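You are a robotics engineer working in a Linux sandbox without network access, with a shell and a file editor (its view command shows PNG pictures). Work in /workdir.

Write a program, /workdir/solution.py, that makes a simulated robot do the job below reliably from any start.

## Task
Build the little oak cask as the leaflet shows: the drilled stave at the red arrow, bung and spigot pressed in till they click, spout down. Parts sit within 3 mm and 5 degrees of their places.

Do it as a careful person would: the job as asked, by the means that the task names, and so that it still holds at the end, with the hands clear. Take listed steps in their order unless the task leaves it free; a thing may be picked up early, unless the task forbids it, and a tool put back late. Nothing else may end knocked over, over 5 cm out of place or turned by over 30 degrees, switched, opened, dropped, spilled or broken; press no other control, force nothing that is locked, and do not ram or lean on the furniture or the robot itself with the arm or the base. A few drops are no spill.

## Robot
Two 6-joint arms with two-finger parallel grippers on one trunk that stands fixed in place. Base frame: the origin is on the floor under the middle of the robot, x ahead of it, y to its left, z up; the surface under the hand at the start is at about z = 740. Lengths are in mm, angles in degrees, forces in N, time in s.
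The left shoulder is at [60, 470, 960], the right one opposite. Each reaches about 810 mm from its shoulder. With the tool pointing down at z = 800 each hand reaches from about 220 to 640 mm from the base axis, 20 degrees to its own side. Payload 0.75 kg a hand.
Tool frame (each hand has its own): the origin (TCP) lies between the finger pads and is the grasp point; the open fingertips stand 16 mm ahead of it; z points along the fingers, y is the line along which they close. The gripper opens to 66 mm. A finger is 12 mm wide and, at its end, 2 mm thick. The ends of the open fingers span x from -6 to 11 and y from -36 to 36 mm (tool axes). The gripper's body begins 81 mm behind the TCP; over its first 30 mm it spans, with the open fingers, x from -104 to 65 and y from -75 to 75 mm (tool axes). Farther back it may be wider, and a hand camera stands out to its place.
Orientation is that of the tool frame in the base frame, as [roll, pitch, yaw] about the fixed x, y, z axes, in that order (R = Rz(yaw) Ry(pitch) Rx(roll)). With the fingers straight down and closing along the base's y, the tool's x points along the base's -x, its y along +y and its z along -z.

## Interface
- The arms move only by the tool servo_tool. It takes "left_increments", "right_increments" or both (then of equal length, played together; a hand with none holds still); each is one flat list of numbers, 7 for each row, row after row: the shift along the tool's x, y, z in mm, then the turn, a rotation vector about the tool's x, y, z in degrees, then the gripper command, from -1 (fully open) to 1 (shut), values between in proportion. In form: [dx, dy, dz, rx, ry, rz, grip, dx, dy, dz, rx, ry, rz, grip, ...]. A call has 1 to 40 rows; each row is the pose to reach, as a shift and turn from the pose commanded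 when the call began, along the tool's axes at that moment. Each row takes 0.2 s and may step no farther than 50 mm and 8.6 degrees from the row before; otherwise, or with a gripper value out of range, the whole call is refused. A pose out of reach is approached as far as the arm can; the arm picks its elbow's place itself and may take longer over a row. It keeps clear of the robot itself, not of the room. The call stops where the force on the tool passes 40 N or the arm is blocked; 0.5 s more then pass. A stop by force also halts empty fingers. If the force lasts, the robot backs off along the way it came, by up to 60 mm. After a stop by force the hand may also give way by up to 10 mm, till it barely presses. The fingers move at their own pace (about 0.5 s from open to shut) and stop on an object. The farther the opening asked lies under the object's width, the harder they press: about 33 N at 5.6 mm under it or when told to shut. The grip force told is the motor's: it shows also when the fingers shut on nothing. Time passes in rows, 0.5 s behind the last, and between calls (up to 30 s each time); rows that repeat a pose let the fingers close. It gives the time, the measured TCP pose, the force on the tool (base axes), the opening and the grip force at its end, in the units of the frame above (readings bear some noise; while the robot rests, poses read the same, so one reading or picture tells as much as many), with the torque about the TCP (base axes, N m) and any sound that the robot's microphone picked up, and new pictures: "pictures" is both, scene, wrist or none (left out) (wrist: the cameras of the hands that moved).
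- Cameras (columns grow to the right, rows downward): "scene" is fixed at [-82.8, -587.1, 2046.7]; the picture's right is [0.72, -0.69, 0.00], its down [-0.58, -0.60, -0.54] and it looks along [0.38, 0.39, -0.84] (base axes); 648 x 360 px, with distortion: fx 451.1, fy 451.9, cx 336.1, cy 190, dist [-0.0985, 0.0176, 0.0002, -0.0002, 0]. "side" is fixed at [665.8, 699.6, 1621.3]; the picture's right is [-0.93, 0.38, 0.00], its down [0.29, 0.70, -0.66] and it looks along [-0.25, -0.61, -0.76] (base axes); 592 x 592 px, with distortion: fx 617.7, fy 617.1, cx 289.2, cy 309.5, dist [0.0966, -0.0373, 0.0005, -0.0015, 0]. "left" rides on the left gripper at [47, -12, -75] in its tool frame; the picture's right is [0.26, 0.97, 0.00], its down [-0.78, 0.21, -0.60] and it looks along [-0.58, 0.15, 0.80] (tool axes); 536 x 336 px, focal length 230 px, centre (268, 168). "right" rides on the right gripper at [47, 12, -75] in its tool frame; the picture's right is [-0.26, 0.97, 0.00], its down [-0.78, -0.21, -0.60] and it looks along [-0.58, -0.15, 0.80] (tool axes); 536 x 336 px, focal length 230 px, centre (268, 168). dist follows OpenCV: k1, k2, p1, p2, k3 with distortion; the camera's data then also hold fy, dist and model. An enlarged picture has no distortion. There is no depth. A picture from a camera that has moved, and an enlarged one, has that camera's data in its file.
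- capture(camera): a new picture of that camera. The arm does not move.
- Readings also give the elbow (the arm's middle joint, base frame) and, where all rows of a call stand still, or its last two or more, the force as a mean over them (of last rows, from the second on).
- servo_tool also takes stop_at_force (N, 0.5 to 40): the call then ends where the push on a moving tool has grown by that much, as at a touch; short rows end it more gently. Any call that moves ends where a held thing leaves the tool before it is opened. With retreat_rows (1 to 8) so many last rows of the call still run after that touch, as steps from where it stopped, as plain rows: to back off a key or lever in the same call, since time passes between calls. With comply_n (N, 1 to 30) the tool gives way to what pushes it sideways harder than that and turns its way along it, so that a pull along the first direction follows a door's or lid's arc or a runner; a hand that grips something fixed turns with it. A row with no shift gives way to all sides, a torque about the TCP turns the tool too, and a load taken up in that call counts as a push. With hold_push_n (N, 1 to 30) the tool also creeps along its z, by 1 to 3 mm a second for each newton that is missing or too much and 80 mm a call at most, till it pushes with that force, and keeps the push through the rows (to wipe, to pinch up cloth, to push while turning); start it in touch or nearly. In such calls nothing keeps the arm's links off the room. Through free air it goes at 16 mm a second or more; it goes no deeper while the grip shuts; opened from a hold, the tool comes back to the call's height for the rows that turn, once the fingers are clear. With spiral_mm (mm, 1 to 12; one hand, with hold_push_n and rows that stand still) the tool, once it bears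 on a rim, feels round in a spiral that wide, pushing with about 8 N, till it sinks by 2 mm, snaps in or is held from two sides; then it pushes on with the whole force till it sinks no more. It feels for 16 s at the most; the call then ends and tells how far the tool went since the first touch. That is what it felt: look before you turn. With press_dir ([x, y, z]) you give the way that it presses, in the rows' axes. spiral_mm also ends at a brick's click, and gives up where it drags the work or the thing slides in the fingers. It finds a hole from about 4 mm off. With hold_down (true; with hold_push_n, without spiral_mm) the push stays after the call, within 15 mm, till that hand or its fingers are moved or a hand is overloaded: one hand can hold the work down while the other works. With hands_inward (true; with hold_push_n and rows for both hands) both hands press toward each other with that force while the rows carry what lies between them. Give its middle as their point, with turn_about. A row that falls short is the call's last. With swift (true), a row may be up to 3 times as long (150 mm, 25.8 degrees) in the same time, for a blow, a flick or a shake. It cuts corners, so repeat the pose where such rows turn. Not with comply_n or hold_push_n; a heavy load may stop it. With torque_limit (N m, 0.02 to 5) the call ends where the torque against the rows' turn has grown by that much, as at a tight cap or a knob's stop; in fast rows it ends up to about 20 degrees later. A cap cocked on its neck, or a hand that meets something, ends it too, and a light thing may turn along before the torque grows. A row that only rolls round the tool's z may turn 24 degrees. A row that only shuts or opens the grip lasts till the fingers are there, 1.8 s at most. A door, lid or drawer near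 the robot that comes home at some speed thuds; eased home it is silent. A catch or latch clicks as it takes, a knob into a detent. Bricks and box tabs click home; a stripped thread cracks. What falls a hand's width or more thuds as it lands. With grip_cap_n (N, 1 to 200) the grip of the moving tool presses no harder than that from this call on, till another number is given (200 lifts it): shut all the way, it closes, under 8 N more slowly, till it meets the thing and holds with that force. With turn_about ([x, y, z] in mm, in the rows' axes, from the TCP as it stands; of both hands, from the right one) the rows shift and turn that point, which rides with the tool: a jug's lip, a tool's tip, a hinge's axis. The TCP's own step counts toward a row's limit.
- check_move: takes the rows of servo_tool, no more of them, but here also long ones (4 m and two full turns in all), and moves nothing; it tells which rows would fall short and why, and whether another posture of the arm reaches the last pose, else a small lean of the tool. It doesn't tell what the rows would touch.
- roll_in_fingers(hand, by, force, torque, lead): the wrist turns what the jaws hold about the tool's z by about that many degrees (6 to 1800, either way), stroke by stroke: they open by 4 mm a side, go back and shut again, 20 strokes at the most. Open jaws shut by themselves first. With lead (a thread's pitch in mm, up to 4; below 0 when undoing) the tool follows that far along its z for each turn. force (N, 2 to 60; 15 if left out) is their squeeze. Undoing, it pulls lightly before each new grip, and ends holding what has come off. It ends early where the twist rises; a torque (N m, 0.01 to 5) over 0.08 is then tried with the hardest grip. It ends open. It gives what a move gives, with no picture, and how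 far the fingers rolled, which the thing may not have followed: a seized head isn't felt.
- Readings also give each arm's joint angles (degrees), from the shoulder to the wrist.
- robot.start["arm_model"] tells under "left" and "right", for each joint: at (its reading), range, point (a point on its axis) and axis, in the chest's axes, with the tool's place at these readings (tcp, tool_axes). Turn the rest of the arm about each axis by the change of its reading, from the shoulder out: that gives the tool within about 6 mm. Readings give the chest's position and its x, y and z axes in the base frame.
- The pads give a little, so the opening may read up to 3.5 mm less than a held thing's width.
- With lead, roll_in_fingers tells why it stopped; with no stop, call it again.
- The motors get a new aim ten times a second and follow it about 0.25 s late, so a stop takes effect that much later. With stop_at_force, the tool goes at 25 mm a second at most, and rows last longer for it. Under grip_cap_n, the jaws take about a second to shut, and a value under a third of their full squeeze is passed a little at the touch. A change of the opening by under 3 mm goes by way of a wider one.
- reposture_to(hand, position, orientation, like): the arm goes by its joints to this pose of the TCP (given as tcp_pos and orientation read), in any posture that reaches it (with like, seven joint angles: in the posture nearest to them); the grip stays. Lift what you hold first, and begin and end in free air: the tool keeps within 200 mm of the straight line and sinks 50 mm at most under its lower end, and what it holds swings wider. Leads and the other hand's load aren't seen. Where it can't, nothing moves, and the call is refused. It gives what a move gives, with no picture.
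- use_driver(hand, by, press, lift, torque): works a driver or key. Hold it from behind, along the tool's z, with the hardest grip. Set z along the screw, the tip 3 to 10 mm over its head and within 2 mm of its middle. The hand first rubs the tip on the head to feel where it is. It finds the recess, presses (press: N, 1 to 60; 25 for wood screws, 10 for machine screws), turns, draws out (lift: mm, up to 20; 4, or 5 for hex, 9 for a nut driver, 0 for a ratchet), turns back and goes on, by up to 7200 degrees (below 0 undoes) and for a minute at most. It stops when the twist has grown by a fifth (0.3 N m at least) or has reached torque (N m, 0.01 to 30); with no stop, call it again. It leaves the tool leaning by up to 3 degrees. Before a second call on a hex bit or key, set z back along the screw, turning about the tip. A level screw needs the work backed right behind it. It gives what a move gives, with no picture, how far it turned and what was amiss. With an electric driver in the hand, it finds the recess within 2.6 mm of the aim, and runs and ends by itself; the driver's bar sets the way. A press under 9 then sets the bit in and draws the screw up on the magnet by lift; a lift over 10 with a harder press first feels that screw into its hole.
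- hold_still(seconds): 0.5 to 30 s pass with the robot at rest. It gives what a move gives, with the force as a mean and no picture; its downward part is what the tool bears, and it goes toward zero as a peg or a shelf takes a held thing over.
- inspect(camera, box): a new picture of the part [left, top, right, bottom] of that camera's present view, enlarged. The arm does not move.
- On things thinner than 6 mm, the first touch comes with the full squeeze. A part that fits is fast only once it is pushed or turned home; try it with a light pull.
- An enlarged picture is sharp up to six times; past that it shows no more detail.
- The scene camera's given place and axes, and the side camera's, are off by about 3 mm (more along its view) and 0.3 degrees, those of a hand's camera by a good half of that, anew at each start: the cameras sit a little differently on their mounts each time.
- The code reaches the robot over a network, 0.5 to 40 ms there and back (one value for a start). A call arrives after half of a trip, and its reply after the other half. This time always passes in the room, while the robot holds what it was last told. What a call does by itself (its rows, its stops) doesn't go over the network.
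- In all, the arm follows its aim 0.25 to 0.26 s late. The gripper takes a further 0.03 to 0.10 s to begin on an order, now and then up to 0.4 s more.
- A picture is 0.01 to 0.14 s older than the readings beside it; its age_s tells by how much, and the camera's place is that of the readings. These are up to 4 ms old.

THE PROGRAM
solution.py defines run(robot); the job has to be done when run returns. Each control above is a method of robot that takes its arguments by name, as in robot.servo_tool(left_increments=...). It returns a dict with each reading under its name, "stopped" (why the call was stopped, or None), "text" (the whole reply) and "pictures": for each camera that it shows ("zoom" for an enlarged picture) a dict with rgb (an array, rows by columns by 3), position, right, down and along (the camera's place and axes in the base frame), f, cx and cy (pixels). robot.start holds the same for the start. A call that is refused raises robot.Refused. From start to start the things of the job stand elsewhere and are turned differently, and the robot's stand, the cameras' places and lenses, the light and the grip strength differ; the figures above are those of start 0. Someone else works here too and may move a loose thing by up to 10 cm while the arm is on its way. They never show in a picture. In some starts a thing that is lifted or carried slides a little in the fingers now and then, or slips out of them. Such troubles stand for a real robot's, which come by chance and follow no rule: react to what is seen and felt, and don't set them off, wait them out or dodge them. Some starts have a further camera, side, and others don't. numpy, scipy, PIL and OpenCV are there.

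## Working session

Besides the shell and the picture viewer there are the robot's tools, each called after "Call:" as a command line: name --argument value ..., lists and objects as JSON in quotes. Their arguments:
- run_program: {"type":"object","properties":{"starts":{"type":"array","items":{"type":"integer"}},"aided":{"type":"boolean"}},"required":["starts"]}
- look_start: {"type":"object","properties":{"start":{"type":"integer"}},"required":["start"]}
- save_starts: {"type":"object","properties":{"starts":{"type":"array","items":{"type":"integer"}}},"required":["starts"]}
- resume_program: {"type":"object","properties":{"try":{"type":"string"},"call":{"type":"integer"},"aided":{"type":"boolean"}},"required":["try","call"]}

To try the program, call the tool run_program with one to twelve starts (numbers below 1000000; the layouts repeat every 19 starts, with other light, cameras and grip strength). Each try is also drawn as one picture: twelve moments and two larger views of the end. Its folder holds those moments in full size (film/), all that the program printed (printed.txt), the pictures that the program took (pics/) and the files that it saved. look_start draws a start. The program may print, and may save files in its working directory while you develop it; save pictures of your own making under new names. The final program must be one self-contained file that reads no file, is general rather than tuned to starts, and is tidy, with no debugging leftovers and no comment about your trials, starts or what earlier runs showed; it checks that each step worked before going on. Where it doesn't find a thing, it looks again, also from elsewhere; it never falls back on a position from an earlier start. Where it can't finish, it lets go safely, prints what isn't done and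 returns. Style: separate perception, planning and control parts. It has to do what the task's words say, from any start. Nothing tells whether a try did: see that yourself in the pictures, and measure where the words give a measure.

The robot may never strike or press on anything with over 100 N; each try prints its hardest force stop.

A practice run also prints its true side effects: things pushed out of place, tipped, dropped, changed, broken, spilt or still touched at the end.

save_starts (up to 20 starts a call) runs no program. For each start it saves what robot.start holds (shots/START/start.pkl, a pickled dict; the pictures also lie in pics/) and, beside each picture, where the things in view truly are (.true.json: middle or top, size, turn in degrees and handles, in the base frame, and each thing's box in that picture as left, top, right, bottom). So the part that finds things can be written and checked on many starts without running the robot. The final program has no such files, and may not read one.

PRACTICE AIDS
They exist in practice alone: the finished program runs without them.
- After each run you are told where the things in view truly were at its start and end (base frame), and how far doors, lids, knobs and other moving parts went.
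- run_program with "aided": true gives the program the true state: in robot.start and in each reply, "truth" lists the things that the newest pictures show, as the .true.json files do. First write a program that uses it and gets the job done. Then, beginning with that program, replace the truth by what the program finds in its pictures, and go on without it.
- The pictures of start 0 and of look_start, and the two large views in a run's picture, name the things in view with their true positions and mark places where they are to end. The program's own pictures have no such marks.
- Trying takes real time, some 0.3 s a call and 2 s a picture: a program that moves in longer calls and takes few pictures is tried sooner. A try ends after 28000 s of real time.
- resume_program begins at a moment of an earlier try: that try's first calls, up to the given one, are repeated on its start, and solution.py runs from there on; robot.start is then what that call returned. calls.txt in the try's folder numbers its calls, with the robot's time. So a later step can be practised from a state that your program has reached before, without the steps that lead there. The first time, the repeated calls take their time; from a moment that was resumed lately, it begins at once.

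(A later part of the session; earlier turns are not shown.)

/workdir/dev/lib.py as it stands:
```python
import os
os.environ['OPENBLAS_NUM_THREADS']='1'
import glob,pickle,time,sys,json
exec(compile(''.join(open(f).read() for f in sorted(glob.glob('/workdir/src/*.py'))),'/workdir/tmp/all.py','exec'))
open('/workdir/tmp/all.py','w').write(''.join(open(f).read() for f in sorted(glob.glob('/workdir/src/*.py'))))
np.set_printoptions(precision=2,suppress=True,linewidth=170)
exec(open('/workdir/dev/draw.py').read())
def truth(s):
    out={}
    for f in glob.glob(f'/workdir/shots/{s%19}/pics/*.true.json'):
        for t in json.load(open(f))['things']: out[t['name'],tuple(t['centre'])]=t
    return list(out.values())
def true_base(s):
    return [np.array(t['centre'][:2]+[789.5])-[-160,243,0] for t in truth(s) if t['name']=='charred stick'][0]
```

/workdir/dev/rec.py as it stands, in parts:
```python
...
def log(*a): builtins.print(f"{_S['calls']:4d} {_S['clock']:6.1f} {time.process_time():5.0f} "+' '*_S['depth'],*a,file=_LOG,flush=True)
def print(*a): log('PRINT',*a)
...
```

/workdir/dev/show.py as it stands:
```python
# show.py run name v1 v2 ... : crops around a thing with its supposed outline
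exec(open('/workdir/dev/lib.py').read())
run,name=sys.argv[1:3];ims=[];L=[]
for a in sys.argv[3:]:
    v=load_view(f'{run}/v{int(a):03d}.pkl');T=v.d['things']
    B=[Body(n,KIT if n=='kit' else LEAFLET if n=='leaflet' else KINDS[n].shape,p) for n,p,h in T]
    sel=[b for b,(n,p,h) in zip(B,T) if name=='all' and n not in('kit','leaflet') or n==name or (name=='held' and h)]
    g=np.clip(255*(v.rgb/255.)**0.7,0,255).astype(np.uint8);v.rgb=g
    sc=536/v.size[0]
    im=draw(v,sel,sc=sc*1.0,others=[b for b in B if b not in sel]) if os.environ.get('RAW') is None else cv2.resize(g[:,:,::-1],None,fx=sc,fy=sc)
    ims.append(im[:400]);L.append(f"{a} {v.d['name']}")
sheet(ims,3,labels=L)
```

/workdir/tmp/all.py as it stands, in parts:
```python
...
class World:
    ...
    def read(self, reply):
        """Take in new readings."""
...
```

View /workdir/tmp/m.png

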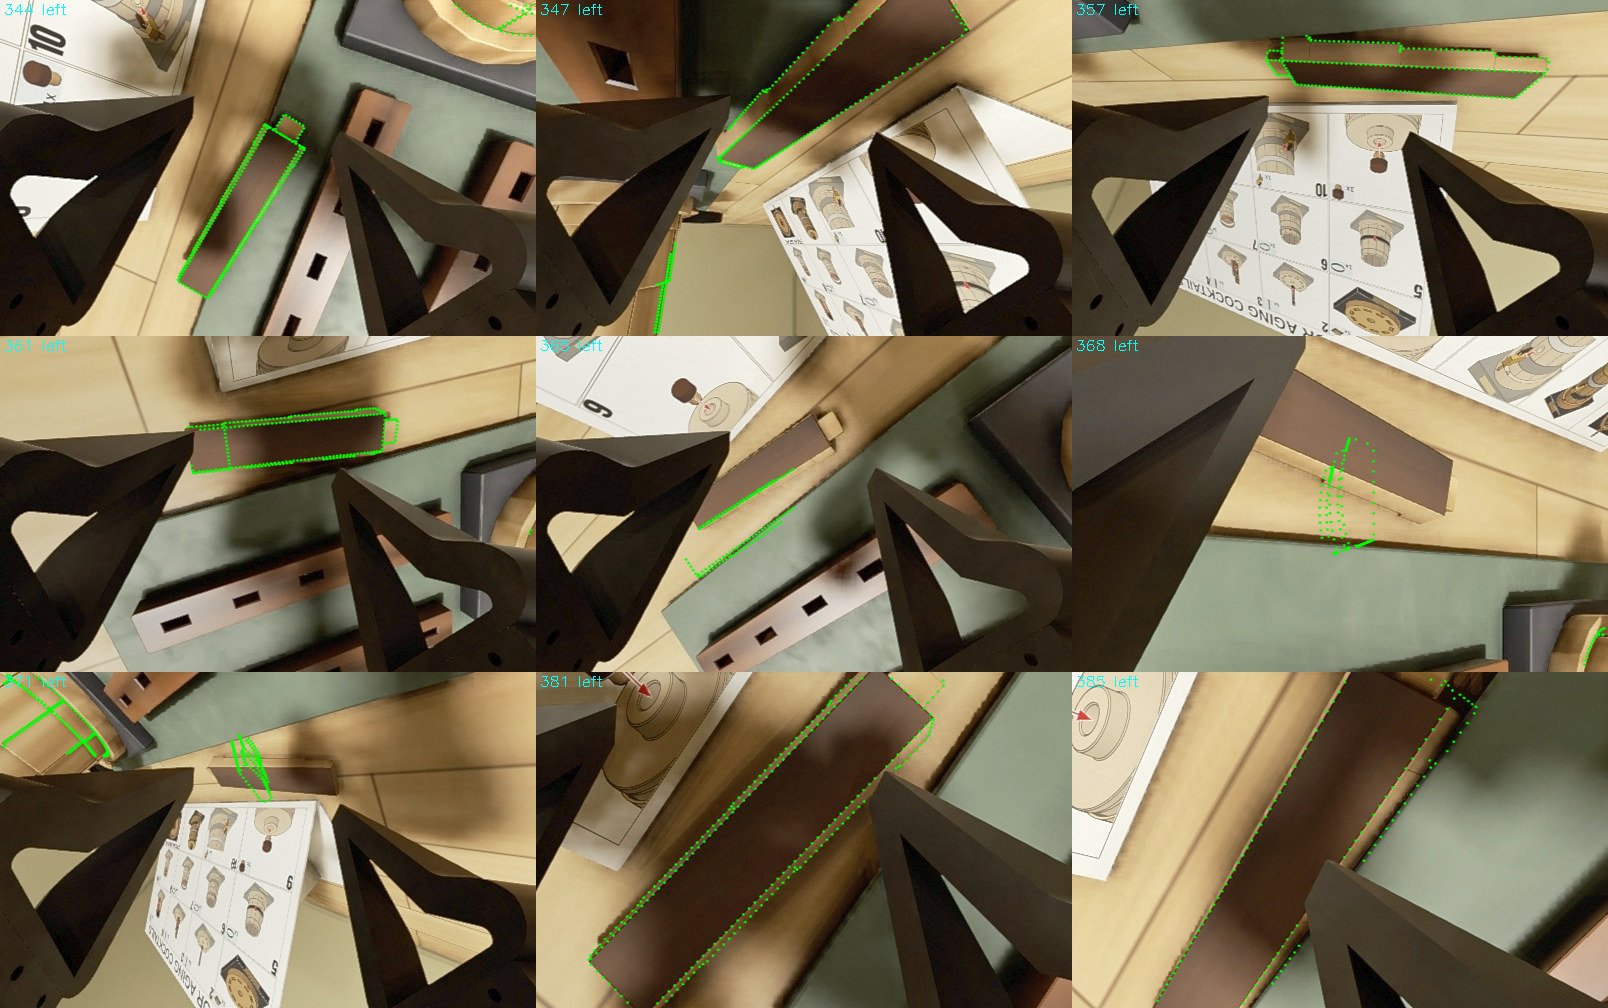

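```bash
cd /workdir && cat > dev/takes.py <<'E'
import sys,re
for run in sys.argv[1:]:
    L=open(run+'/log.txt').read().split('\n')
    for i,l in enumerate(L):
        m=re.search(r' take (\S*stave)@(\[.*?\]) G\((\w+),w(\d+),o(\d+),c([\d.]+),f(-?\d+),p(\[.*?\]),y(\[.*?\]),z(\[.*?\])',l)
        if not m:continue
        W=[];out='ok';n=0
        for x in L[i+1:]:
            g=re.search(r'grip \w+ 0.0 -> ([\d.]+) F (.*)',x)
            if g and n==0:W.append(g[1]+'/'+g[2].strip('[]').split(',')[2].strip())
            if 'PRINT' in x:out=x.split('Setback: ')[1]+f' @{n}';break
            if '== CK' in x:n+=1
            if n==2 or ' insertion' in x and n==1 and 0:break
        f=lambda s:[float(v) for v in s.strip('[]').split()]
        y,z,p=f(m[9]),f(m[10]),f(m[8])
        if int(m[4])>30 or out!='ok' or float(m[6])>1:print(run[-2:],l.split()[0],[round(v) for v in f(m[2])],'w'+m[4],'c'+m[6],'f'+m[7],'p',[round(v) for v in p],'y',y,'z',z,*W,out[:45])
E
python dev/takes.py runs/022_start* | sed 's/, /,/g' | cut -c1-170
```

```text
19 207 [-43,160,-14] w38 c2.0 f-1 p [9,0,1] y [-0.1,0.98,0.15] z [-0.68,-0.18,0.71] 35.1/2.2 36.1/3.7 ok
19 264 [-58,248,-16] w36 c0.5 f-1 p [1,-1,20] y [-0.07,1.0,0.02] z [0.99,0.06,0.14] 35.7/1.4 ok
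19 310 [-107,425,-24] w34 c0.2 f169 p [0,0,84] y [-0.0,-1.0,0.0] z [0.87,0.0,0.5] 33.2/2.4 ok
19 371 [-11,370,-32] w36 c0.4 f-1 p [11,0,34] y [0.02,1.0,0.06] z [-0.93,-0.0,0.37] 34.6/2.7 ok
19 416 [-120,383,-32] w33 c0.2 f313 p [-3,0,136] y [0.0,1.0,0.0] z [0.87,0.0,-0.5] the stave has shifted. @0
19 421 [-120,383,-34] w34 c0.9 f-1 p [-3,1,76] y [0.02,-1.0,-0.0] z [0.88,0.02,0.48] 33.4/15.7 ok
19 472 [121,90,-37] w36 c2.5 f-1 p [0,-1,26] y [0.01,0.96,-0.28] z [0.67,0.2,0.72] 34.6/2.5 ok
19 516 [111,274,-27] w34 c3.1 f-1 p [0,1,80] y [0.28,0.96,-0.07] z [0.95,-0.27,0.14] 33.5/1.5 ok
19 572 [155,328,-35] w36 c0.2 f59 p [7,0,28] y [-0.0,-1.0,-0.0] z [-0.87,0.0,0.5] 34.6/2.7 ok
20 211 [-21,194,-19] w33 c0.7 f310 p [-3,0,135] y [-0.0,-1.0,0.0] z [1.0,0.0,0.0] 31.5/2.2 ok
20 290 [8,435,-22] w33 c0.2 f326 p [1,0,138] y [0.0,-1.0,-0.0] z [-0.5,0.0,-0.87] 31.7/2.4 ok
20 331 [43,419,-33] w36 c0.2 f55 p [8,0,30] y [0.0,-1.0,-0.0] z [-1.0,0.0,-0.0] 34.8/2.7 ok
20 394 [-97,507,-41] w36 c0.2 f59 p [7,0,28] y [-0.0,-1.0,-0.0] z [-0.87,0.0,0.5] 34.7/2.0 ok
20 442 [-17,212,-32] w34 c1.9 f-1 p [-2,-1,78] y [-0.08,1.0,0.06] z [1.0,0.08,-0.05] 34.4/8.3 ok
20 503 [166,296,-30] w17 c4.2 f-1 p [5,15,10] y [0.98,-0.19,0.07] z [-0.2,-0.83,0.52] 15.5/2.3 a pose is out of the right arm's reach. @1
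20 609 [97,269,-30] w33 c1.0 f-1 p [-2,1,135] y [-0.09,0.99,0.07] z [0.54,0.11,-0.84] 32.3/0.6 ok
20 694 [107,192,-32] w34 c3.0 f-1 p [8,0,107] y [0.0,-0.99,-0.15] z [-0.85,0.08,-0.52] 32.6/2.5 ok
21 188 [96,369,-23] w36 c0.2 f126 p [8,0,57] y [-0.0,-1.0,-0.0] z [-0.97,0.0,0.26] 35.1/2.0 ok
21 253 [-166,349,-31] w36 c0.2 f56 p [8,0,29] y [0.0,1.0,0.0] z [-0.97,0.0,0.26] 34.8/6.7 ok
21 296 [119,80,-33] w36 c0.7 f61 p [7,0,28] y [-0.0,-1.0,-0.0] z [-0.71,0.0,0.71] 34.6/1.8 ok
21 360 [-72,499,-40] w36 c0.2 f58 p [7,0,28] y [0.0,1.0,0.0] z [-0.87,0.0,0.5] 34.7/3.0 ok
21 406 [-117,106,-32] w36 c4.4 f-1 p [-2,4,44] y [0.02,-0.93,-0.37] z [0.82,-0.19,0.54] 36.2/3.2 ok
21 455 [88,295,-34] w36 c1.9 f-1 p [0,1,25] y [-0.01,-1.0,-0.09] z [0.96,0.01,-0.27] 34.7/4.4 the stave has slipped out. @1
21 484 [22,236,-16] w34 c0.2 f247 p [-1,0,110] y [-0.0,-1.0,0.0] z [1.0,0.0,0.0] 33.2/3.4 ok
21 529 [150,230,-37] w36 c1.4 f-1 p [9,-2,45] y [-0.19,-0.98,0.09] z [-0.82,0.21,0.54] 33.1/2.1 33.8/3.0 ok
21 579 [-19,248,-34] w34 c2.2 f-1 p [-5,-2,84] y [-0.02,-1.0,0.0] z [0.98,-0.02,-0.21] 33.2/6.3 ok
22 333 [-17,269,-15] w34 c0.4 f171 p [-1,0,85] y [-0.0,-1.0,0.0] z [0.97,0.0,0.26] 32.7/3.1 ok
22 468 [83,395,-34] w36 c0.5 f-1 p [4,1,17] y [-0.06,-1.0,-0.03] z [0.94,-0.06,0.32] 36.2/1.6 ok
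22 526 [-113,463,-43] w33 c1.8 f-1 p [-6,2,140] y [0.01,0.99,-0.1] z [0.82,-0.07,-0.57] 32.1/10.8 ok
22 541 [11,476,-44] w36 c1.5 f-1 p [-1,0,22] y [-0.07,-1.0,0.0] z [1.0,-0.07,0.05] 36.4/4.1 ok
22 622 [-17,343,-34] w34 c2.4 f-1 p [-4,0,82] y [-0.05,1.0,-0.03] z [1.0,0.05,-0.02] 33.6/1.3 ok
22 677 [-114,418,-35] w36 c0.4 f40 p [2,0,30] y [0.0,1.0,0.0] z [1.0,0.0,0.0] 35.0/3.5 ok
22 730 [49,157,-14] w36 c1.6 f-1 p [4,-3,25] y [-0.2,-0.97,-0.15] z [-0.91,0.24,-0.34] 33.9/2.2 33.8/4.7 ok
22 782 [128,157,-1] w36 c2.2 f-1 p [2,1,29] y [-0.19,-0.98,0.05] z [0.97,-0.18,0.16] 33.0/2.5 33.1/1.7 ok
23 156 [131,130,-11] w36 c0.4 f56 p [8,0,29] y [0.0,1.0,0.0] z [-0.97,0.0,0.26] 34.8/1.5 ok
23 204 [53,200,-14] w36 c0.2 f61 p [7,0,28] y [-0.0,-1.0,-0.0] z [-0.71,0.0,0.71] 34.7/2.6 ok
23 283 [63,306,-16] w38 c1.0 f-1 p [1,0,15] y [-0.04,1.0,0.02] z [0.88,0.03,0.48] 36.0/8.4 ok
23 386 [33,-34,13] w14 c0.6 f-1 p [1,-8,17] y [-0.98,-0.21,-0.02] z [-0.17,0.73,0.67] 15.1/2.2 no way for the right arm. @1
26 277 [51,166,-13] w36 c1.1 f-1 p [8,-1,21] y [0.17,0.99,-0.01] z [-0.96,0.17,0.25] 34.9/1.2 ok
26 323 [27,344,-14] w36 c0.2 f54 p [8,0,30] y [0.0,1.0,0.0] z [-1.0,0.0,-0.0] 34.9/2.0 ok
26 383 [-133,134,-26] w36 c0.5 f-1 p [0,0,60] y [0.0,-1.0,0.04] z [1.0,0.0,0.01] 35.0/1.4 ok
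26 437 [-121,337,-33] w34 c1.6 f-1 p [-3,1,80] y [-0.05,-1.0,-0.05] z [1.0,-0.05,-0.06] 33.9/1.4 ok
26 539 [179,375,-41] w36 c1.3 f-1 p [2,1,18] y [-0.19,-0.98,-0.07] z [0.8,-0.19,0.57] 34.8/3.3 ok
26 590 [93,183,-34] w36 c6.8 f-1 p [-7,1,27] y [0.03,-0.94,0.33] z [0.8,-0.18,-0.58] 37.9/2.3 the stave has slipped out. @1
26 1383 [128,277,-36] w34 c1.9 f-1 p [-6,0,113] y [0.02,-1.0,0.07] z [0.98,0.01,-0.2] 33.2/2.6 ok
28 270 [-103,346,-15] w36 c0.2 f59 p [7,0,28] y [-0.0,-1.0,-0.0] z [-0.87,0.0,0.5] 34.5/5.0 ok
28 316 [3,212,-15] w36 c0.2 f43 p [2,0,31] y [0.0,-1.0,0.0] z [0.97,0.0,-0.26] 34.5/4.1 ok
28 391 [186,202,-19] w36 c0.4 f56 p [8,0,29] y [0.0,1.0,0.0] z [-0.97,0.0,0.26] 34.5/1.8 ok
28 436 [-89,440,-26] w36 c0.2 f125 p [8,0,57] y [0.0,1.0,0.0] z [-0.97,0.0,0.26] 34.3/6.1 ok
28 483 [89,298,-32] w36 c1.5 f40 p [2,0,30] y [0.0,1.0,0.0] z [1.0,0.0,0.0] 34.7/9.3 ok
28 529 [-101,450,-43] w34 c0.9 f-1 p [-4,0,82] y [-0.05,1.0,-0.03] z [1.0,0.05,-0.02] 33.1/6.6 ok
33 235 [34,136,48] w34 c0.2 f263 p [4,0,113] y [0.0,-1.0,-0.0] z [-0.5,0.0,-0.87] 33.1/0.6 ok
33 311 [-102,126,-7] w36 c4.0 f-1 p [9,-4,50] y [0.26,0.92,-0.31] z [-0.81,0.38,0.45] 19.5/10.1 the stave has slipped out. @0
33 338 [-95,147,-15] w36 c0.2 f128 p [7,0,56] y [-0.0,-1.0,-0.0] z [-0.87,0.0,0.5] 34.4/2.9 ok
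33 396 [-42,290,-15] w36 c0.5 f-1 p [1,1,72] y [0.03,1.0,-0.06] z [0.97,-0.01,0.23] 34.7/1.0 ok
33 464 [-13,327,-31] w33 c1.0 f-1 p [-7,0,124] y [0.01,-1.0,-0.0] z [0.92,0.01,-0.39] 32.8/2.9 ok
33 514 [-128,454,-35] w36 c0.2 f127 p [7,0,56] y [0.0,1.0,0.0] z [-0.87,0.0,0.5] 34.5/2.4 ok
33 709 [108,435,-42] w34 c0.6 f-1 p [8,1,108] y [-0.02,1.0,0.06] z [-0.95,0.01,-0.32] 33.5/1.6 ok
33 805 [-13,220,-33] w34 c2.3 f-1 p [-3,0,84] y [-0.01,1.0,0.08] z [0.98,-0.0,0.22] 33.2/4.4 ok
33 1057 [124,299,-16] w14 c3.0 f-1 p [-4,2,20] y [-0.79,-0.62,0.01] z [0.62,-0.79,-0.02] the stave isn't to be seen. @0
33 1062 [122,318,-11] w17 c1.6 f-1 p [-2,5,9] y [0.91,-0.39,-0.11] z [0.4,0.82,0.41] the stave isn't to be seen. @0
33 1067 [122,296,-5] w14 c1.8 f-1 p [-2,8,50] y [0.92,0.38,0.08] z [0.38,-0.92,-0.05] the stave isn't to be seen. @0
33 1074 [125,302,-10] w34 c0.9 f-1 p [0,1,83] y [-0.11,-0.99,0.07] z [0.97,-0.13,-0.2] the stave isn't to be seen. @0
33 1079 [118,305,-11] w36 c0.4 f109 p [2,0,58] y [0.0,1.0,0.0] z [1.0,0.0,0.0] 0.0/1.8 the stave wasn't gripped as planned. @0
33 1124 [118,291,-10] w34 c2.1 f-1 p [-1,2,102] y [-0.27,-0.96,0.1] z [0.85,-0.29,-0.43] the stave has shifted. @0
33 1129 [122,287,-11] w17 c3.6 f-1 p [-1,-1,8] y [-0.83,-0.56,0.08] z [0.56,-0.83,0.03] the stave isn't to be seen. @0
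33 1155 [122,301,-14] w12 c2.7 f-1 p [-5,6,92] y [-0.81,-0.58,-0.07] z [0.57,-0.81,0.14] the stave isn't to be seen. @0
33 1160 [119,300,-9] w9 c1.9 f-1 p [-7,5,129] y [-0.9,-0.44,0.03] z [0.35,-0.76,-0.55] the stave isn't to be seen. @0
33 1166 [124,302,-17] w14 c3.3 f-1 p [-4,-1,25] y [-0.74,-0.67,0.03] z [0.57,-0.65,-0.5] the stave isn't to be seen. @0
33 1171 [127,293,-16] w33 c1.0 f-1 p [-1,1,133] y [0.1,0.99,-0.09] z [0.93,-0.13,-0.35] the stave isn't to be seen. @0
33 1176 [125,293,-18] w34 c2.6 f-1 p [-3,0,92] y [-0.1,-0.99,0.0] z [0.97,-0.1,-0.2] 0.1/1.6 the stave wasn't gripped as planned. @0
34 145 [35,136,45] w36 c0.2 f51 p [7,0,32] y [0.0,-1.0,-0.0] z [-0.87,0.0,-0.5] 34.8/3.1 ok
34 294 [31,307,-13] w36 c0.2 f126 p [8,0,57] y [-0.0,-1.0,-0.0] z [-0.97,0.0,0.26] 34.3/1.8 ok
34 338 [86,402,-16] w36 c0.7 f-1 p [6,0,57] y [-0.11,-0.99,-0.0] z [-0.99,0.11,0.1] 34.3/3.3 ok
34 401 [17,404,-18] w34 c0.2 f200 p [5,0,84] y [0.0,1.0,0.0] z [-0.87,0.0,0.5] 33.2/1.9 ok
34 447 [-21,207,-32] w36 c1.2 f53 p [8,0,31] y [0.0,-1.0,-0.0] z [-0.97,0.0,-0.26] 34.8/1.9 ok
34 511 [-119,291,-33] w33 c1.8 f-1 p [-7,1,127] y [0.02,1.0,0.01] z [0.94,-0.02,0.33] 32.4/9.4 ok
34 605 [38,405,-34] w36 c1.4 f-1 p [-4,0,23] y [0.03,-1.0,-0.0] z [0.98,0.03,-0.19] the stave has shifted. @0
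34 610 [37,404,-35] w34 c1.4 f-1 p [0,-1,103] y [0.2,-0.98,0.02] z [0.97,0.2,0.13] 31.4/6.0 29.2/6.7 the stave isn't where it was. @1
34 658 [3,490,-43] w34 c0.9 f-1 p [-3,1,80] y [-0.05,-1.0,-0.05] z [1.0,-0.05,-0.06] 33.1/8.2 ok
34 710 [106,227,-33] w34 c7.8 f-1 p [-9,1,83] y [-0.11,-0.9,0.43] z [0.86,-0.3,-0.41] 31.9/3.1 0.0/2.5 the stave wasn't gripped as planned. @0
34 838 [96,232,-34] w34 c7.6 f-1 p [4,-4,117] y [-0.11,-0.79,-0.6] z [-0.57,0.54,-0.62] the stave isn't to be seen. @0
34 849 [125,242,-41] w33 c10.2 f-1 p [-13,-1,136] y [0.02,-0.81,0.59] z [0.87,-0.28,-0.41] the stave has shifted. @0
34 890 [123,229,-28] w36 c1.9 f-1 p [0,0,20] y [-0.13,-0.98,0.14] z [0.94,-0.16,-0.31] the stave isn't to be seen. @0
34 895 [124,228,-34] w36 c8.3 f-1 p [-6,1,28] y [-0.12,-0.94,0.33] z [0.83,-0.27,-0.49] the stave isn't to be seen. @0
34 900 [125,231,-33] w36 c8.1 f-1 p [-2,1,32] y [-0.13,-0.92,0.37] z [0.87,-0.28,-0.4] the stave isn't to be seen. @0
34 904 [125,230,-32] w36 c6.9 f-1 p [0,1,17] y [-0.22,-0.94,0.26] z [0.96,-0.25,-0.11] the stave isn't to be seen. @0
34 909 [125,230,-34] w36 c9.9 f-1 p [-6,4,53] y [-0.11,-0.87,0.48] z [0.91,-0.28,-0.3] the stave has shifted. @0
34 931 [120,244,-24] w33 c0.2 f310 p [-3,0,135] y [-0.0,-1.0,0.0] z [1.0,0.0,0.0] the stave has shifted. @0
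34 936 [120,237,-27] w34 c1.4 f-1 p [-5,2,100] y [-0.0,1.0,-0.09] z [0.88,-0.04,-0.47] 0.0/3.3 the stave wasn't gripped as planned. @0
34 962 [123,233,-35] w33 c10.8 f-1 p [-13,-1,136] y [0.02,-0.81,0.59] z [0.87,-0.28,-0.41] 0.0/4.2 the stave wasn't gripped as planned. @0
34 1030 [103,255,-15] w12 c1.6 f-1 p [2,-4,106] y [0.91,0.4,0.06] z [-0.4,0.87,0.29] the stave has shifted. @0
```

```bash
cd /workdir && awk '$1>=860 && $1<=1090' runs/022_start33/log.txt | grep -E "PRINT|take |push|dislodge|forget|add|lean.*-5|STOP|SHORT| v[0-9]+ .*stave|insertion" | cut -c1-135 | awk '/dislodge/{f=1} f' | head -64
```

```text
 865 1796.8   446  dislodge stave@[120. 276. -42.]
 865 1796.8   447    v408 left f579 | kit 71/0.79/71 d0.4,0.1 | stave NO 13/0.35/12
 867 1802.5   447    v409 left f230 | kit 101/0.75/101 d0.4,0.4 | stave 48/0.68/27 d9.4,4.7
 868 1802.5   448   push stave@[128. 277. -44.] . . .
 868 1802.5   448    v410 left f503 | kit NO 19/0.60/0 | stave 70/0.71/71 d0.9,1.3
 870 1811.4   448    v411 left f230 | kit 140/0.59/140 d0.7,0.1 | stave 54/0.71/54 d0.8,1.0
 875 1819.0   448    lean left [-0. -0. -5.] F [2.9, -0.6, 12.8] off [1.28 0.45 1.55] ok
 876 1824.2   448    lean left [-1.7  2.4 -5. ] F [6.6, -6.5, 6.4] off [-5.6  -2.86 -1.88] ok
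 881 1837.7   449    v413 left f230 | kit 163/0.72/163 d1.2,0.4 | stave NO 16/0.40/0 | stave NO 17/0.40/11
 882 1837.7   450    v414 left f633 | kit 12/0.86/12 d0.0,0.0 | stave NO 68/0.66/0
 884 1841.9   451    v415 left f230 | kit 77/0.83/77 d1.7,0.5 | stave NO 42/0.70/1 | stave 90/0.77/17 d26.0,1.4
 885 1841.9   451  v416 left f482 | kit 51/0.80/51 d0.9,0.2 | stave 92/0.80/92 d0.7,1.2
 885 1841.9   457  dislodge stave@[129. 278. -44.]
 887 1852.4   457    v417 left f230 | kit 158/0.53/158 d1.2,0.3 | stave 53/0.62/53 d2.3,3.5
 888 1852.4   458   push stave@[128. 277. -45.] . . .
 888 1852.4   458    v418 left f652 | kit 23/0.76/23 d0.1,0.1 | stave 74/0.74/73 d0.4,1.9
 890 1861.7   459    v419 left f230 | kit 136/0.52/136 d0.9,0.1 | stave 43/0.74/43 d1.7,0.3
 895 1869.6   459    lean left [-0. -0. -5.] F [-0.5, -0.3, 13.3] off [-2.04 -1.23  0.  ] ok
 896 1875.3   459    lean left [-2.5  1.7 -5. ] F [6.7, -4.2, 5.9] off [-5.27 -3.51 -2.27] ok
 901 1884.0   460    v421 left f230 | kit 232/0.66/232 d1.4,0.1 | stave 67/0.62/26 d31.7,1.2
 902 1884.0   460  v422 left f568 | kit 57/0.86/57 d0.4,0.1 | stave 91/0.73/93 d0.4,1.7
 902 1884.0   465  dislodge stave@[136. 278. -46.]
 904 1891.6   465    v423 left f230 | kit 205/0.73/205 d2.1,0.2 | stave 76/0.66/76 d0.6,1.6
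 905 1891.6   466   push stave@[136. 278. -46.] . . .
 905 1891.6   467    v424 left f560 | kit 31/0.89/31 d0.3,0.0 | stave 84/0.70/83 d0.2,1.3
 907 1896.7   467    v425 left f230 | kit 149/0.53/149 d1.3,0.2 | stave 51/0.71/51 d1.2,0.5
 912 1904.0   467    lean left [-0. -0. -5.] F [3.8, -0.7, 12.1] off [-0.17 -1.37  1.99] ok
 913 1908.6   467    lean left [-1.8  2.4 -5. ] F [15.4, -4.7, 2.0] off [-0.74  4.62 -4.13] ok
 918 1921.7   468    v427 left f230 | kit 67/0.69/67 d3.7,0.5 | stave 70/0.72/7 d19.4,1.6
 919 1921.7   468  v428 left f659 | kit 18/0.89/17 d0.3,0.1 | stave 74/0.78/74 d1.2,0.2
 919 1921.7   473  dislodge stave@[137. 280. -46.]
 921 1931.0   474    v429 left f230 | kit 186/0.58/186 d1.4,0.3 | stave 54/0.56/54 d1.8,1.1
 922 1931.0   475   push stave@[136. 279. -46.] . . .
 922 1931.0   475    v430 left f666 | kit 5/0.40/5 d0.1,0.1 | stave NO 9/0.38/9
 924 1935.8   475    v431 left f230 | kit 41/0.69/41 d1.8,0.3 | stave 73/0.80/73 d2.3,0.3
 929 1943.4   475    lean left [-0. -0. -5.] F [-0.9, -0.5, 12.9] off [0.1  0.45 2.41] ok
 930 1950.4   475    lean left [-2.4  1.8 -5. ] F [7.2, -2.7, 3.8] off [ 0.78 12.91 -1.78] ok
 935 1959.1   476    v433 left f230 | kit 113/0.74/113 d2.1,0.4 | stave 72/0.66/20 d33.4,1.8
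 936 1959.1   477  v434 left f655 | kit 23/0.79/23 d0.1,0.1 | stave 79/0.77/78 d1.6,1.2
 936 1959.1   482  dislodge stave@[139. 280. -45.]
 938 1967.0   482    v435 left f230 | kit 155/0.67/155 d0.7,0.1 | stave 61/0.61/26 d1.3,1.7
 939 1967.0   483   push stave@[138. 280. -45.] . . .
 939 1967.0   483    v436 left f642 | kit 19/0.83/19 d0.3,0.0 | stave 100/0.76/100 d1.0,1.4
 941 1971.5   484    v437 left f230 | kit 41/0.64/41 d1.6,0.5 | stave 75/0.81/76 d1.3,0.4
 946 1979.1   484    lean left [-0. -0. -5.] F [-0.7, 1.0, 13.1] off [ 1.08 -0.9   2.63] ok
 947 1987.0   484    lean left [-2.3  1.9 -5. ] F [9.3, -2.5, 6.2] off [ 2.36 17.4  -1.4 ] ok
 953 2001.8   485    v439 left f230 | kit 193/0.75/193 d0.8,0.2 | stave NO 52/0.53/1 | stave 34/0.62/7 d27.4,8.4
 954 2001.8   486  v440 left f594 | kit 30/0.89/30 d0.5,0.1 | stave 50/0.58/50 d1.3,3.0
 954 2001.8   491  dislodge stave@[138. 294. -46.]
 956 2010.5   491    v441 left f230 | kit 157/0.71/157 d0.1,0.4 | stave 57/0.58/57 d1.9,0.5
 957 2010.5   493   push stave@[138. 293. -46.] . . .
 957 2010.5   493    v442 left f550 | kit 29/0.91/29 d0.1,0.0 | stave 55/0.54/55 d1.1,0.5
 960 2021.6   493    v443 left f230 | kit 30/0.58/30 d1.8,0.6 | stave 42/0.56/42 d0.9,0.4
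 965 2029.4   493    lean left [-0. -0. -5.] F [6.7, -1.8, 11.6] off [ 0.26 -1.74  2.58] ok
 966 2036.7   493    lean left [-2.6  1.6 -5. ] F [9.7, -2.3, 6.0] off [-0.82  6.09  0.1 ] ok
 972 2051.8   494    v445 left f230 | kit 250/0.74/250 d0.9,0.1 | stave NO -8/0.07/24 | stave NO 22/0.42/2
 973 2051.8   495    v446 left f489 | kit NO -1/0.04/-1 | stave NO -17/0.05/7
 975 2057.5   496    v447 left f230 | kit 86/0.47/87 d2.7,0.2 | stave NO -6/0.14/6 | stave NO -11/0.07/6
 976 2057.5   497    v448 left f527 | kit 15/0.73/15 d0.2,0.1 | stave NO -3/0.23/0
 978 2064.8   498    v449 left f230 | kit 99/0.69/99 d1.4,0.6 | stave NO 65/0.65/1 | stave NO 25/0.45/1
 979 2064.8   499  v450 left f560 | kit 11/0.73/11 d0.9,0.2 | stave 15/0.53/2 d15.1,9.4
 979 2064.8   508  dislodge stave@[ 95. 325. -48.]
 981 2079.0   509    v451 left f230 | kit 144/0.70/144 d1.3,0.1 | stave NO 7/0.32/7 | stave NO 9/0.34/9
 982 2079.0   510   push stave@[ 91. 326. -45.] . . .
```

```bash
cd /workdir && for a in "28 575 640" "32 120 170" "26 140 200" "26 585 720"; do set -- $a; echo "== $1"; awk -v a=$2 -v b=$3 '$1>=a && $1<=b' runs/022_start$1/log.txt | grep -E "PRINT|take |push|dislodge|forget|add|STOP|SHORT|insertion|pass_on|lay_down|CK" | cut -c1-125 | head -24; done
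```

```text
== 28
 576 1173.2   281   push stave@[175. 122. -42.] . . .
 590 1202.8   283  == CK stave S(-144) seated 10
 590 1202.8   286  dislodge stave@[175. 123. -42.]
 593 1210.5   287   push stave@[175. 123. -42.] . . .
 607 1234.1   290  == CK stave S(-144) seated 10
 607 1234.1   292  dislodge stave@[172. 123. -41.]
 610 1240.2   294   push stave@[173. 124. -42.] . . .
 624 1265.8   296  == CK stave S(-144) seated 10
 624 1265.8   298  dislodge stave@[172. 124. -42.]
 627 1271.5   300  PRINT Setback: the stave can be neither gripped nor dragged.
 627 1271.5   300  == CK stave S(-144) seated 10
 627 1271.5   302  dislodge stave@[172. 123. -44.]
 630 1279.9   303   push stave@[172. 125. -41.] . . .
== 32
 120  281.8    77  take tap stave@[-70. 190.  47.] G(right,w9,o28,c0.1,f284,p[ -2.   0. 135.],y[-1. -0.  0.],z[ 0.   -0.87 -0
 130  301.7    79  == CK tap stave S(180) seated 1
 130  301.7    79  insertion tap stave@[-74. 188.  83.] S(180) P(c0.6,s0,o22) G(right,w10,o66,c0.0,f-1,p[ -3.  -1. 136.],y[-1
 154  336.2    85  == CK tap stave S(180) seated 1
 158  336.2    87  == CK stave S(0) seated 2
 162  354.9    95  dislodge stave@[ 35. 243.  46.]
 165  365.4    96  PRINT Setback: the stave can be neither gripped nor dragged.
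 165  365.4    96  == CK stave S(0) seated 2
 168  372.3   102  dislodge stave@[ 35. 244.  47.]
== 26
 141  318.7    80  == CK tap stave S(180) seated 1
 145  318.7    82  == CK stave S(0) seated 2
 148  328.1    89  dislodge stave@[-71. 298.  48.]
 151  337.1    91  PRINT Setback: the stave can be neither gripped nor dragged.
 151  337.1    91  == CK stave S(0) seated 2
 154  344.2    97  take stave@[-71. 298.  47.] G(left,w12,o30,c0.0,f221,p[ -1.   0. 110.],y[-1. -0.  0.],z[ 0.   -0.26 -0.97]
 162  357.6    98  == CK stave S(0) seated 2
 162  357.6   100  pass_on stave@[-70. 299.  73.] G(right,w15,o66,c1.0,f84,p[ 0.  0. 58.],y[1. 0. 0.],z[ 0.    0.87 -0.5 ]) .
 174  379.6   102  == CK stave S(0) seated 2
 174  379.6   102  insertion stave@[-142.   60.  100.] S(0) P(c0.6,s0,o27) G(right,w15,o66,c0.0,f-1,p[ 1. -0. 59.],y[ 1.   -0
 192  421.3   109  == CK stave S(0) seated 2
 195  421.3   110  == CK stave S(36) seated 3
 198  428.3   116  take stave@[ 34. 244.  46.] G(left,w9,o28,c0.0,f296,p[ -2.   0. 135.],y[-1. -0. -0.],z[ 0.    0.71 -0.71])
== 26
 587 1243.1   289  == CK stave S(144) seated 9
 590 1264.9   310  take stave@[ 93. 183. -34.] G(left,w36,o56,c6.8,f-1,p[-7.  1. 27.],y[ 0.03 -0.94  0.33],z[ 0.8  -0.18 -0.5
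 598 1284.6   312  == CK stave S(144) seated 9
 598 1284.6   313  pass_on stave@[ 94. 184. -20.] G(right,w9,o66,c1.0,f421,p[ -2.   0. 142.],y[1. 0. 0.],z[ 0.   -0.26 -0.97]
 599 1288.1   313   STOPPED servo_tool stopped in row 6 (left hand): the held thing left the tool; the commanded pose is now 
 599 1288.1   313  PRINT Setback: the stave has slipped out.
 599 1288.1   313   forget stave@[ 89. 185.  26.]
 616 1321.7   315    forget stave@[176. 300. -39.]
 616 1321.7   319    add stave@[105. 176. -33.]
 616 1321.7   319    add stave@[181. 297. -42.]
 616 1321.7   319  == CK stave S(144) seated 9
 619 1335.1   329  dislodge stave@[106. 177. -33.]
 622 1343.3   331   push stave@[105. 176. -35.] . . .
 637 1373.8   332  == CK stave S(144) seated 9
 640 1378.8   336  dislodge stave@[121. 195. -38.]
 643 1383.2   337   push stave@[121. 196. -38.] . . .
 657 1413.5   339  == CK stave S(144) seated 9
 660 1417.8   342  dislodge stave@[123. 199. -39.]
 663 1421.8   343   push stave@[123. 198. -38.] . . .
 677 1445.6   345  == CK stave S(144) seated 9
 680 1450.6   349  dislodge stave@[124. 203. -39.]
 683 1455.0   350   push stave@[124. 203. -39.] . . .
 698 1486.2   351  == CK stave S(144) seated 9
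 701 1492.8   357  dislodge stave@[124. 205. -40.]
```

```bash
cd /workdir && python - <<'E'
from PIL import Image
import glob
ims=[]
for s in (28,32,26,23):
    f=sorted(glob.glob(f'runs/022_start{s}/film/*.png'))[-1];im=Image.open(f);print(im.size);ims.append(im)
w,h=ims[0].size
o=Image.new('RGB',(2*w,2*h))
for k,im in enumerate(ims):o.paste(im,(k%2*w,k//2*h))
o.save('tmp/m.png')
E
```

```text
(640, 400)
(640, 400)
(640, 400)
(640, 400)
```

View /workdir/tmp/m.png

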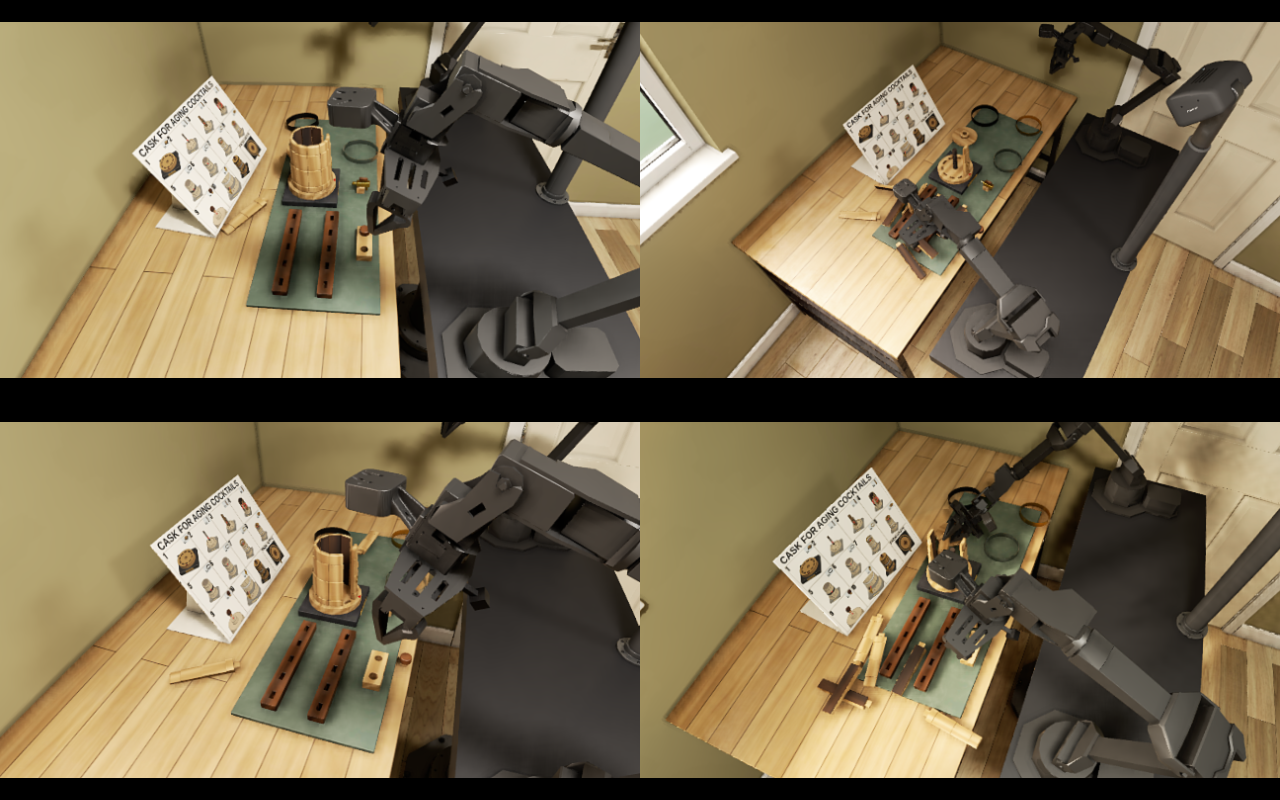

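```bash
cd /workdir && awk '$1>=296 && $1<=397' runs/022_start23/log.txt | grep -E "PRINT|take |push|forget|add|STOP|SHORT|insertion|pass_on|lay_down|CK|miss|lean|grip |TEXT" | cut -c1-165 | head -60
```

```text
 299  629.3   161   grip right 0.0 -> 11.0 F [3.5, 0.4, 2.2]
 300  630.7   161   grip left 52.0 -> 52.2 F [-2.7, 4.7, 2.1]
 303  633.2   161  == CK stave S(-36) seated 4
 303  633.2   162  insertion stave@[-69. -86. 128.] S(-36) P(c0.7,s0,o24) G(right,w12,o66,c0.0,f-1,p[ -1.   4. 107.],y[-1.   -0.04 -0.01],z[-0.02  0.69 -0.73])
 312  656.7   166   miss [16.04  3.7   0.4 ] tip [-2.99  2.19 16.04] rot [0.07 0.21] sd 1.08
 314  660.0   166   miss [18.    3.05  0.23] tip [-2.5   1.74 18.  ] rot [-0.01  0.21] sd 1.03
 316  663.1   167   miss [17.78  1.18  0.24] tip [-0.66  0.99 17.78] rot [ 0.16 -0.05] sd 1.11
 320  668.4   167   miss [17.98  5.72  1.34] tip [-4.99  2.79 17.98] rot [0.65 1.08] sd 1.2
 322  671.5   168   miss [18.95  3.75  0.91] tip [-3.32  1.74 18.95] rot [0.31 0.6 ] sd 1.15
 324  674.4   168   miss [18.58  3.52  0.3 ] tip [ 3.51 -0.23 18.58] rot [ 0.15 -0.19] sd 1.13
 326  677.3   168   miss [17.25  0.02  0.27] tip [-0.01  0.02 17.25] rot [0.07 0.14] sd 1.28
 331  682.7   169   miss [17.34  4.37  0.78] tip [-3.88  2.01 17.34] rot [-0.28 -0.72] sd 1.08
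 333  686.2   170   miss UNSEEN [15.65  7.82  0.97] tip [ 7.55 -2.01 15.65] rot [-0.02 -0.97] sd 2.34
 335  686.2   170   miss [16.55  3.88  2.99] tip [-3.54  1.6  16.55] rot [0.57 1.38] sd 1.14
 337  690.2   171   miss UNSEEN [17.54  5.42  0.75] tip [ 2.12 -4.99 17.54] rot [-0.61 -0.3 ] sd 1.89
 338  690.2   171   miss [19.59  2.42  0.48] tip [ 2.42 -0.05 19.59] rot [0.26 0.24] sd 1.6
 340  693.6   171   miss UNSEEN [16.78  2.49  0.27] tip [ 2.09 -1.36 16.78] rot [ 0.01 -0.22] sd 2.07
 342  693.6   172   miss [18.54  6.28  2.68] tip [-5.72  2.6  18.54] rot [0.63 1.74] sd 1.62
 347  700.0   173   miss [15.95  6.01  2.02] tip [-5.45  2.55 15.95] rot [0.52 1.17] sd 1.82
 349  703.5   173   miss [17.36  4.76  0.52] tip [ 4.72 -0.59 17.36] rot [0.43 0.08] sd 1.61
 351  706.4   174   miss [17.27  5.06  0.51] tip [ 4.91 -1.2  17.27] rot [0.14 0.16] sd 1.48
 353  709.4   174   miss [19.64  2.45  0.52] tip [ 2.44 -0.23 19.64] rot [0.19 0.19] sd 1.45
 355  712.4   174  lean right [ 0. -0. -3.] F [-0.1, -1.4, 6.2] off [-0.02 -3.77 -0.97] ok
 356  712.4   175  miss [8.34 3.   0.44] tip [ 2.98 -0.41  8.34] rot [0.21 0.03] sd 1.78
 357  714.1   175   lean right [ 0. -0. -5.] F [3.3, 3.0, 13.0] off [ 0.89 -0.78  7.12] ok
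 359  714.1   175   miss [8.64 7.24 0.98] tip [-6.53  3.14  8.64] rot [0.35 0.66] sd 1.67
 361  717.4   175  grip right 24.1 -> 24.9 F [3.1, 2.4, 0.0]
 362  719.8   175  == CK stave S(-36) seated 4
 364  719.8   177   miss fit stave 2 views 24/0.35/281 [0.03 3.98 7.22] NOT HOME
 368  727.7   179   miss fit stave 4 views 10/0.26/719 [0.73 1.54 1.17] home
 368  727.7   179  PRINT Setback: the stave isn't where it was.
 368  727.7   179   forget stave@[ 44. -32.  69.]
 383  764.4   186    add stave@[ 33. -33.  12.]
 383  764.4   186  == CK stave S(-36) seated 4
 386  783.7   207  take stave@[ 33. -34.  13.] G(right,w14,o36,c0.6,f-1,p[ 1. -8. 17.],y[-0.98 -0.21 -0.02],z[-0.17  0.73  0.67])
 392  806.4   208   grip right 0.0 -> 15.1 F [-2.3, -3.4, 2.2]
 394  808.1   209  == CK stave S(-36) seated 4
 394  808.1   211  pass_on stave@[ 33. -34.  37.] G(left,w12,o66,c0.0,f136,p[-1.  0. 86.],y[-1.  0.  0.],z[ 0.   -0.87  0.5 ]) .
 395  814.3   216  PRINT Setback: no way for the right arm.
 395  814.3   216  == CK stave S(-36) seated 4
 395  814.3   219  pass_on stave@[ 32. -34.  37.] G(left,w12,o66,c0.0,f136,p[-1.  0. 86.],y[-1.  0.  0.],z[ 0.   -0.87  0.5 ]) .
 396  822.9   223  PRINT Setback: no way for the right arm.
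 396  822.9   223  == CK stave S(-36) seated 4
 396  822.9   225  pass_on stave@[ 32. -34.  38.] G(left,w12,o66,c0.0,f138,p[-1.  0. 86.],y[1. 0. 0.],z[ 0. -1.  0.]) .
 397  831.0   230  PRINT Setback: no way for the right arm.
 397  831.0   230  == CK stave S(-36) seated 4
 397  831.0   232  pass_on stave@[ 32. -34.  40.] G(left,w9,o66,c0.0,f282,p[ -2.   0. 135.],y[-1. -0.  0.],z[ 0.   -0.97 -0.26]) .
```

```bash
cd /workdir && awk '$1>=303 && $1<=335' runs/022_start23/log.txt | grep -E " v[0-9]+ |pre " | cut -c1-135 | head -34;  timeout 100 python dev/show.py runs/022_start23 held $(awk '$1>=303 && $1<=322' runs/022_start23/log.txt | grep -E " v[0-9]+ " | awk '{print substr($4,2)}' | head -6)
```

```text
 303  633.2   161  v154 right f230 | kit 154/0.61/154 d4.1,0.2 | stave 19/0.49/20 d1.2,1.4
 306  645.5   163  v155 left f230 | kit 173/0.64/173 d1.7,0.3 | stave 40/0.75/40 d1.6,1.7
 307  645.5   164  v156 left f822 | kit 47/0.59/47 d0.4,0.1 | stave 45/0.76/46 d1.1,1.9
 309  653.5   165  v157 left f230 | kit 109/0.55/109 d0.9,0.0 | stave 31/0.73/31 d1.1,1.0
 310  653.5   165   v158 left f797 | kit 48/0.54/48 d0.3,0.0 | stave 18/0.71/18 d0.4,0.3
 311  656.7   166   pre [15.16  1.53  0.38] tip [-1.5   0.3  15.16] rot [-0.23  0.2 ] sd 2.34
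 312  656.7   166   v159 left f775 | kit 42/0.51/43 d0.3,0.0 | stave 18/0.51/9 d2.3,0.3
 313  660.0   166   pre [16.85  1.89  0.28] tip [-1.7   0.82 16.85] rot [-0.16  0.18] sd 1.41
 314  660.0   166   v160 left f770 | kit 38/0.50/39 d0.3,0.0 | stave 16/0.49/4 d1.6,0.2
 315  663.1   166   pre [15.6   1.36  0.22] tip [ 0.92 -1.01 15.6 ] rot [-0.17 -0.14] sd 1.5
 316  663.1   167   v161 left f780 | kit 41/0.51/42 d0.3,0.0 | stave 9/0.40/2 d3.1,0.4
 319  668.4   167   pre [17.68  0.72  0.09] tip [-0.68 -0.24 17.68] rot [-0.08  0.04] sd 2.06
 320  668.4   167   v162 left f770 | kit 45/0.53/45 d0.2,0.0 | stave 16/0.51/5 d3.6,1.4
 321  671.5   167   pre [17.3   0.92  0.24] tip [ 0.7  -0.59 17.3 ] rot [-0.01 -0.15] sd 1.58
 322  671.5   168   v163 left f770 | kit 46/0.54/46 d0.3,0.1 | stave 10/0.47/3 d3.9,0.9
 323  674.4   168   pre [18.08  1.9   0.43] tip [ 1.77 -0.69 18.08] rot [-0.03 -0.29] sd 1.68
 324  674.4   168   v164 left f775 | kit 47/0.54/47 d0.2,0.0 | stave 9/0.38/4 d2.0,0.2
 325  677.3   168   pre [17.78  2.    0.38] tip [ 1.87  0.71 17.78] rot [ 0.27 -0.03] sd 1.7
 326  677.3   168   v165 left f790 | kit 45/0.53/45 d0.2,0.0 | stave 4/0.36/2 d1.8,0.3
 329  682.7   168   pre [15.92  0.61  0.32] tip [ 0.45 -0.41 15.92] rot [-0.   -0.14] sd 2.04
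 330  682.7   169   v166 left f773 | kit 48/0.56/48 d0.2,0.0 | stave 20/0.58/2 d4.7,1.1
 331  682.7   169   v167 right f308 | kit NO -16/0.12/-17 | stave 13/0.47/12 d2.5,2.5
 332  686.2   169   pre [15.65  7.84  0.97] tip [ 7.57 -2.03 15.65] rot [-0.02 -0.97] sd 2.34
 333  686.2   170   v168 left f788 | kit 49/0.56/49 d0.1,0.0 | stave NO 9/0.38/1
 333  686.2   170   pre [15.65  7.82  0.97] tip [ 7.55 -2.01 15.65] rot [-0.02 -0.97] sd 4.63
 334  686.2   170   v169 left f788 | kit 49/0.56/49 d0.0,0.0 | stave 20/0.60/5 d9.2,3.2
 335  686.2   170   v170 right f358 | kit NO -1/0.25/-1 | stave 9/0.36/10 d1.6,0.5
```

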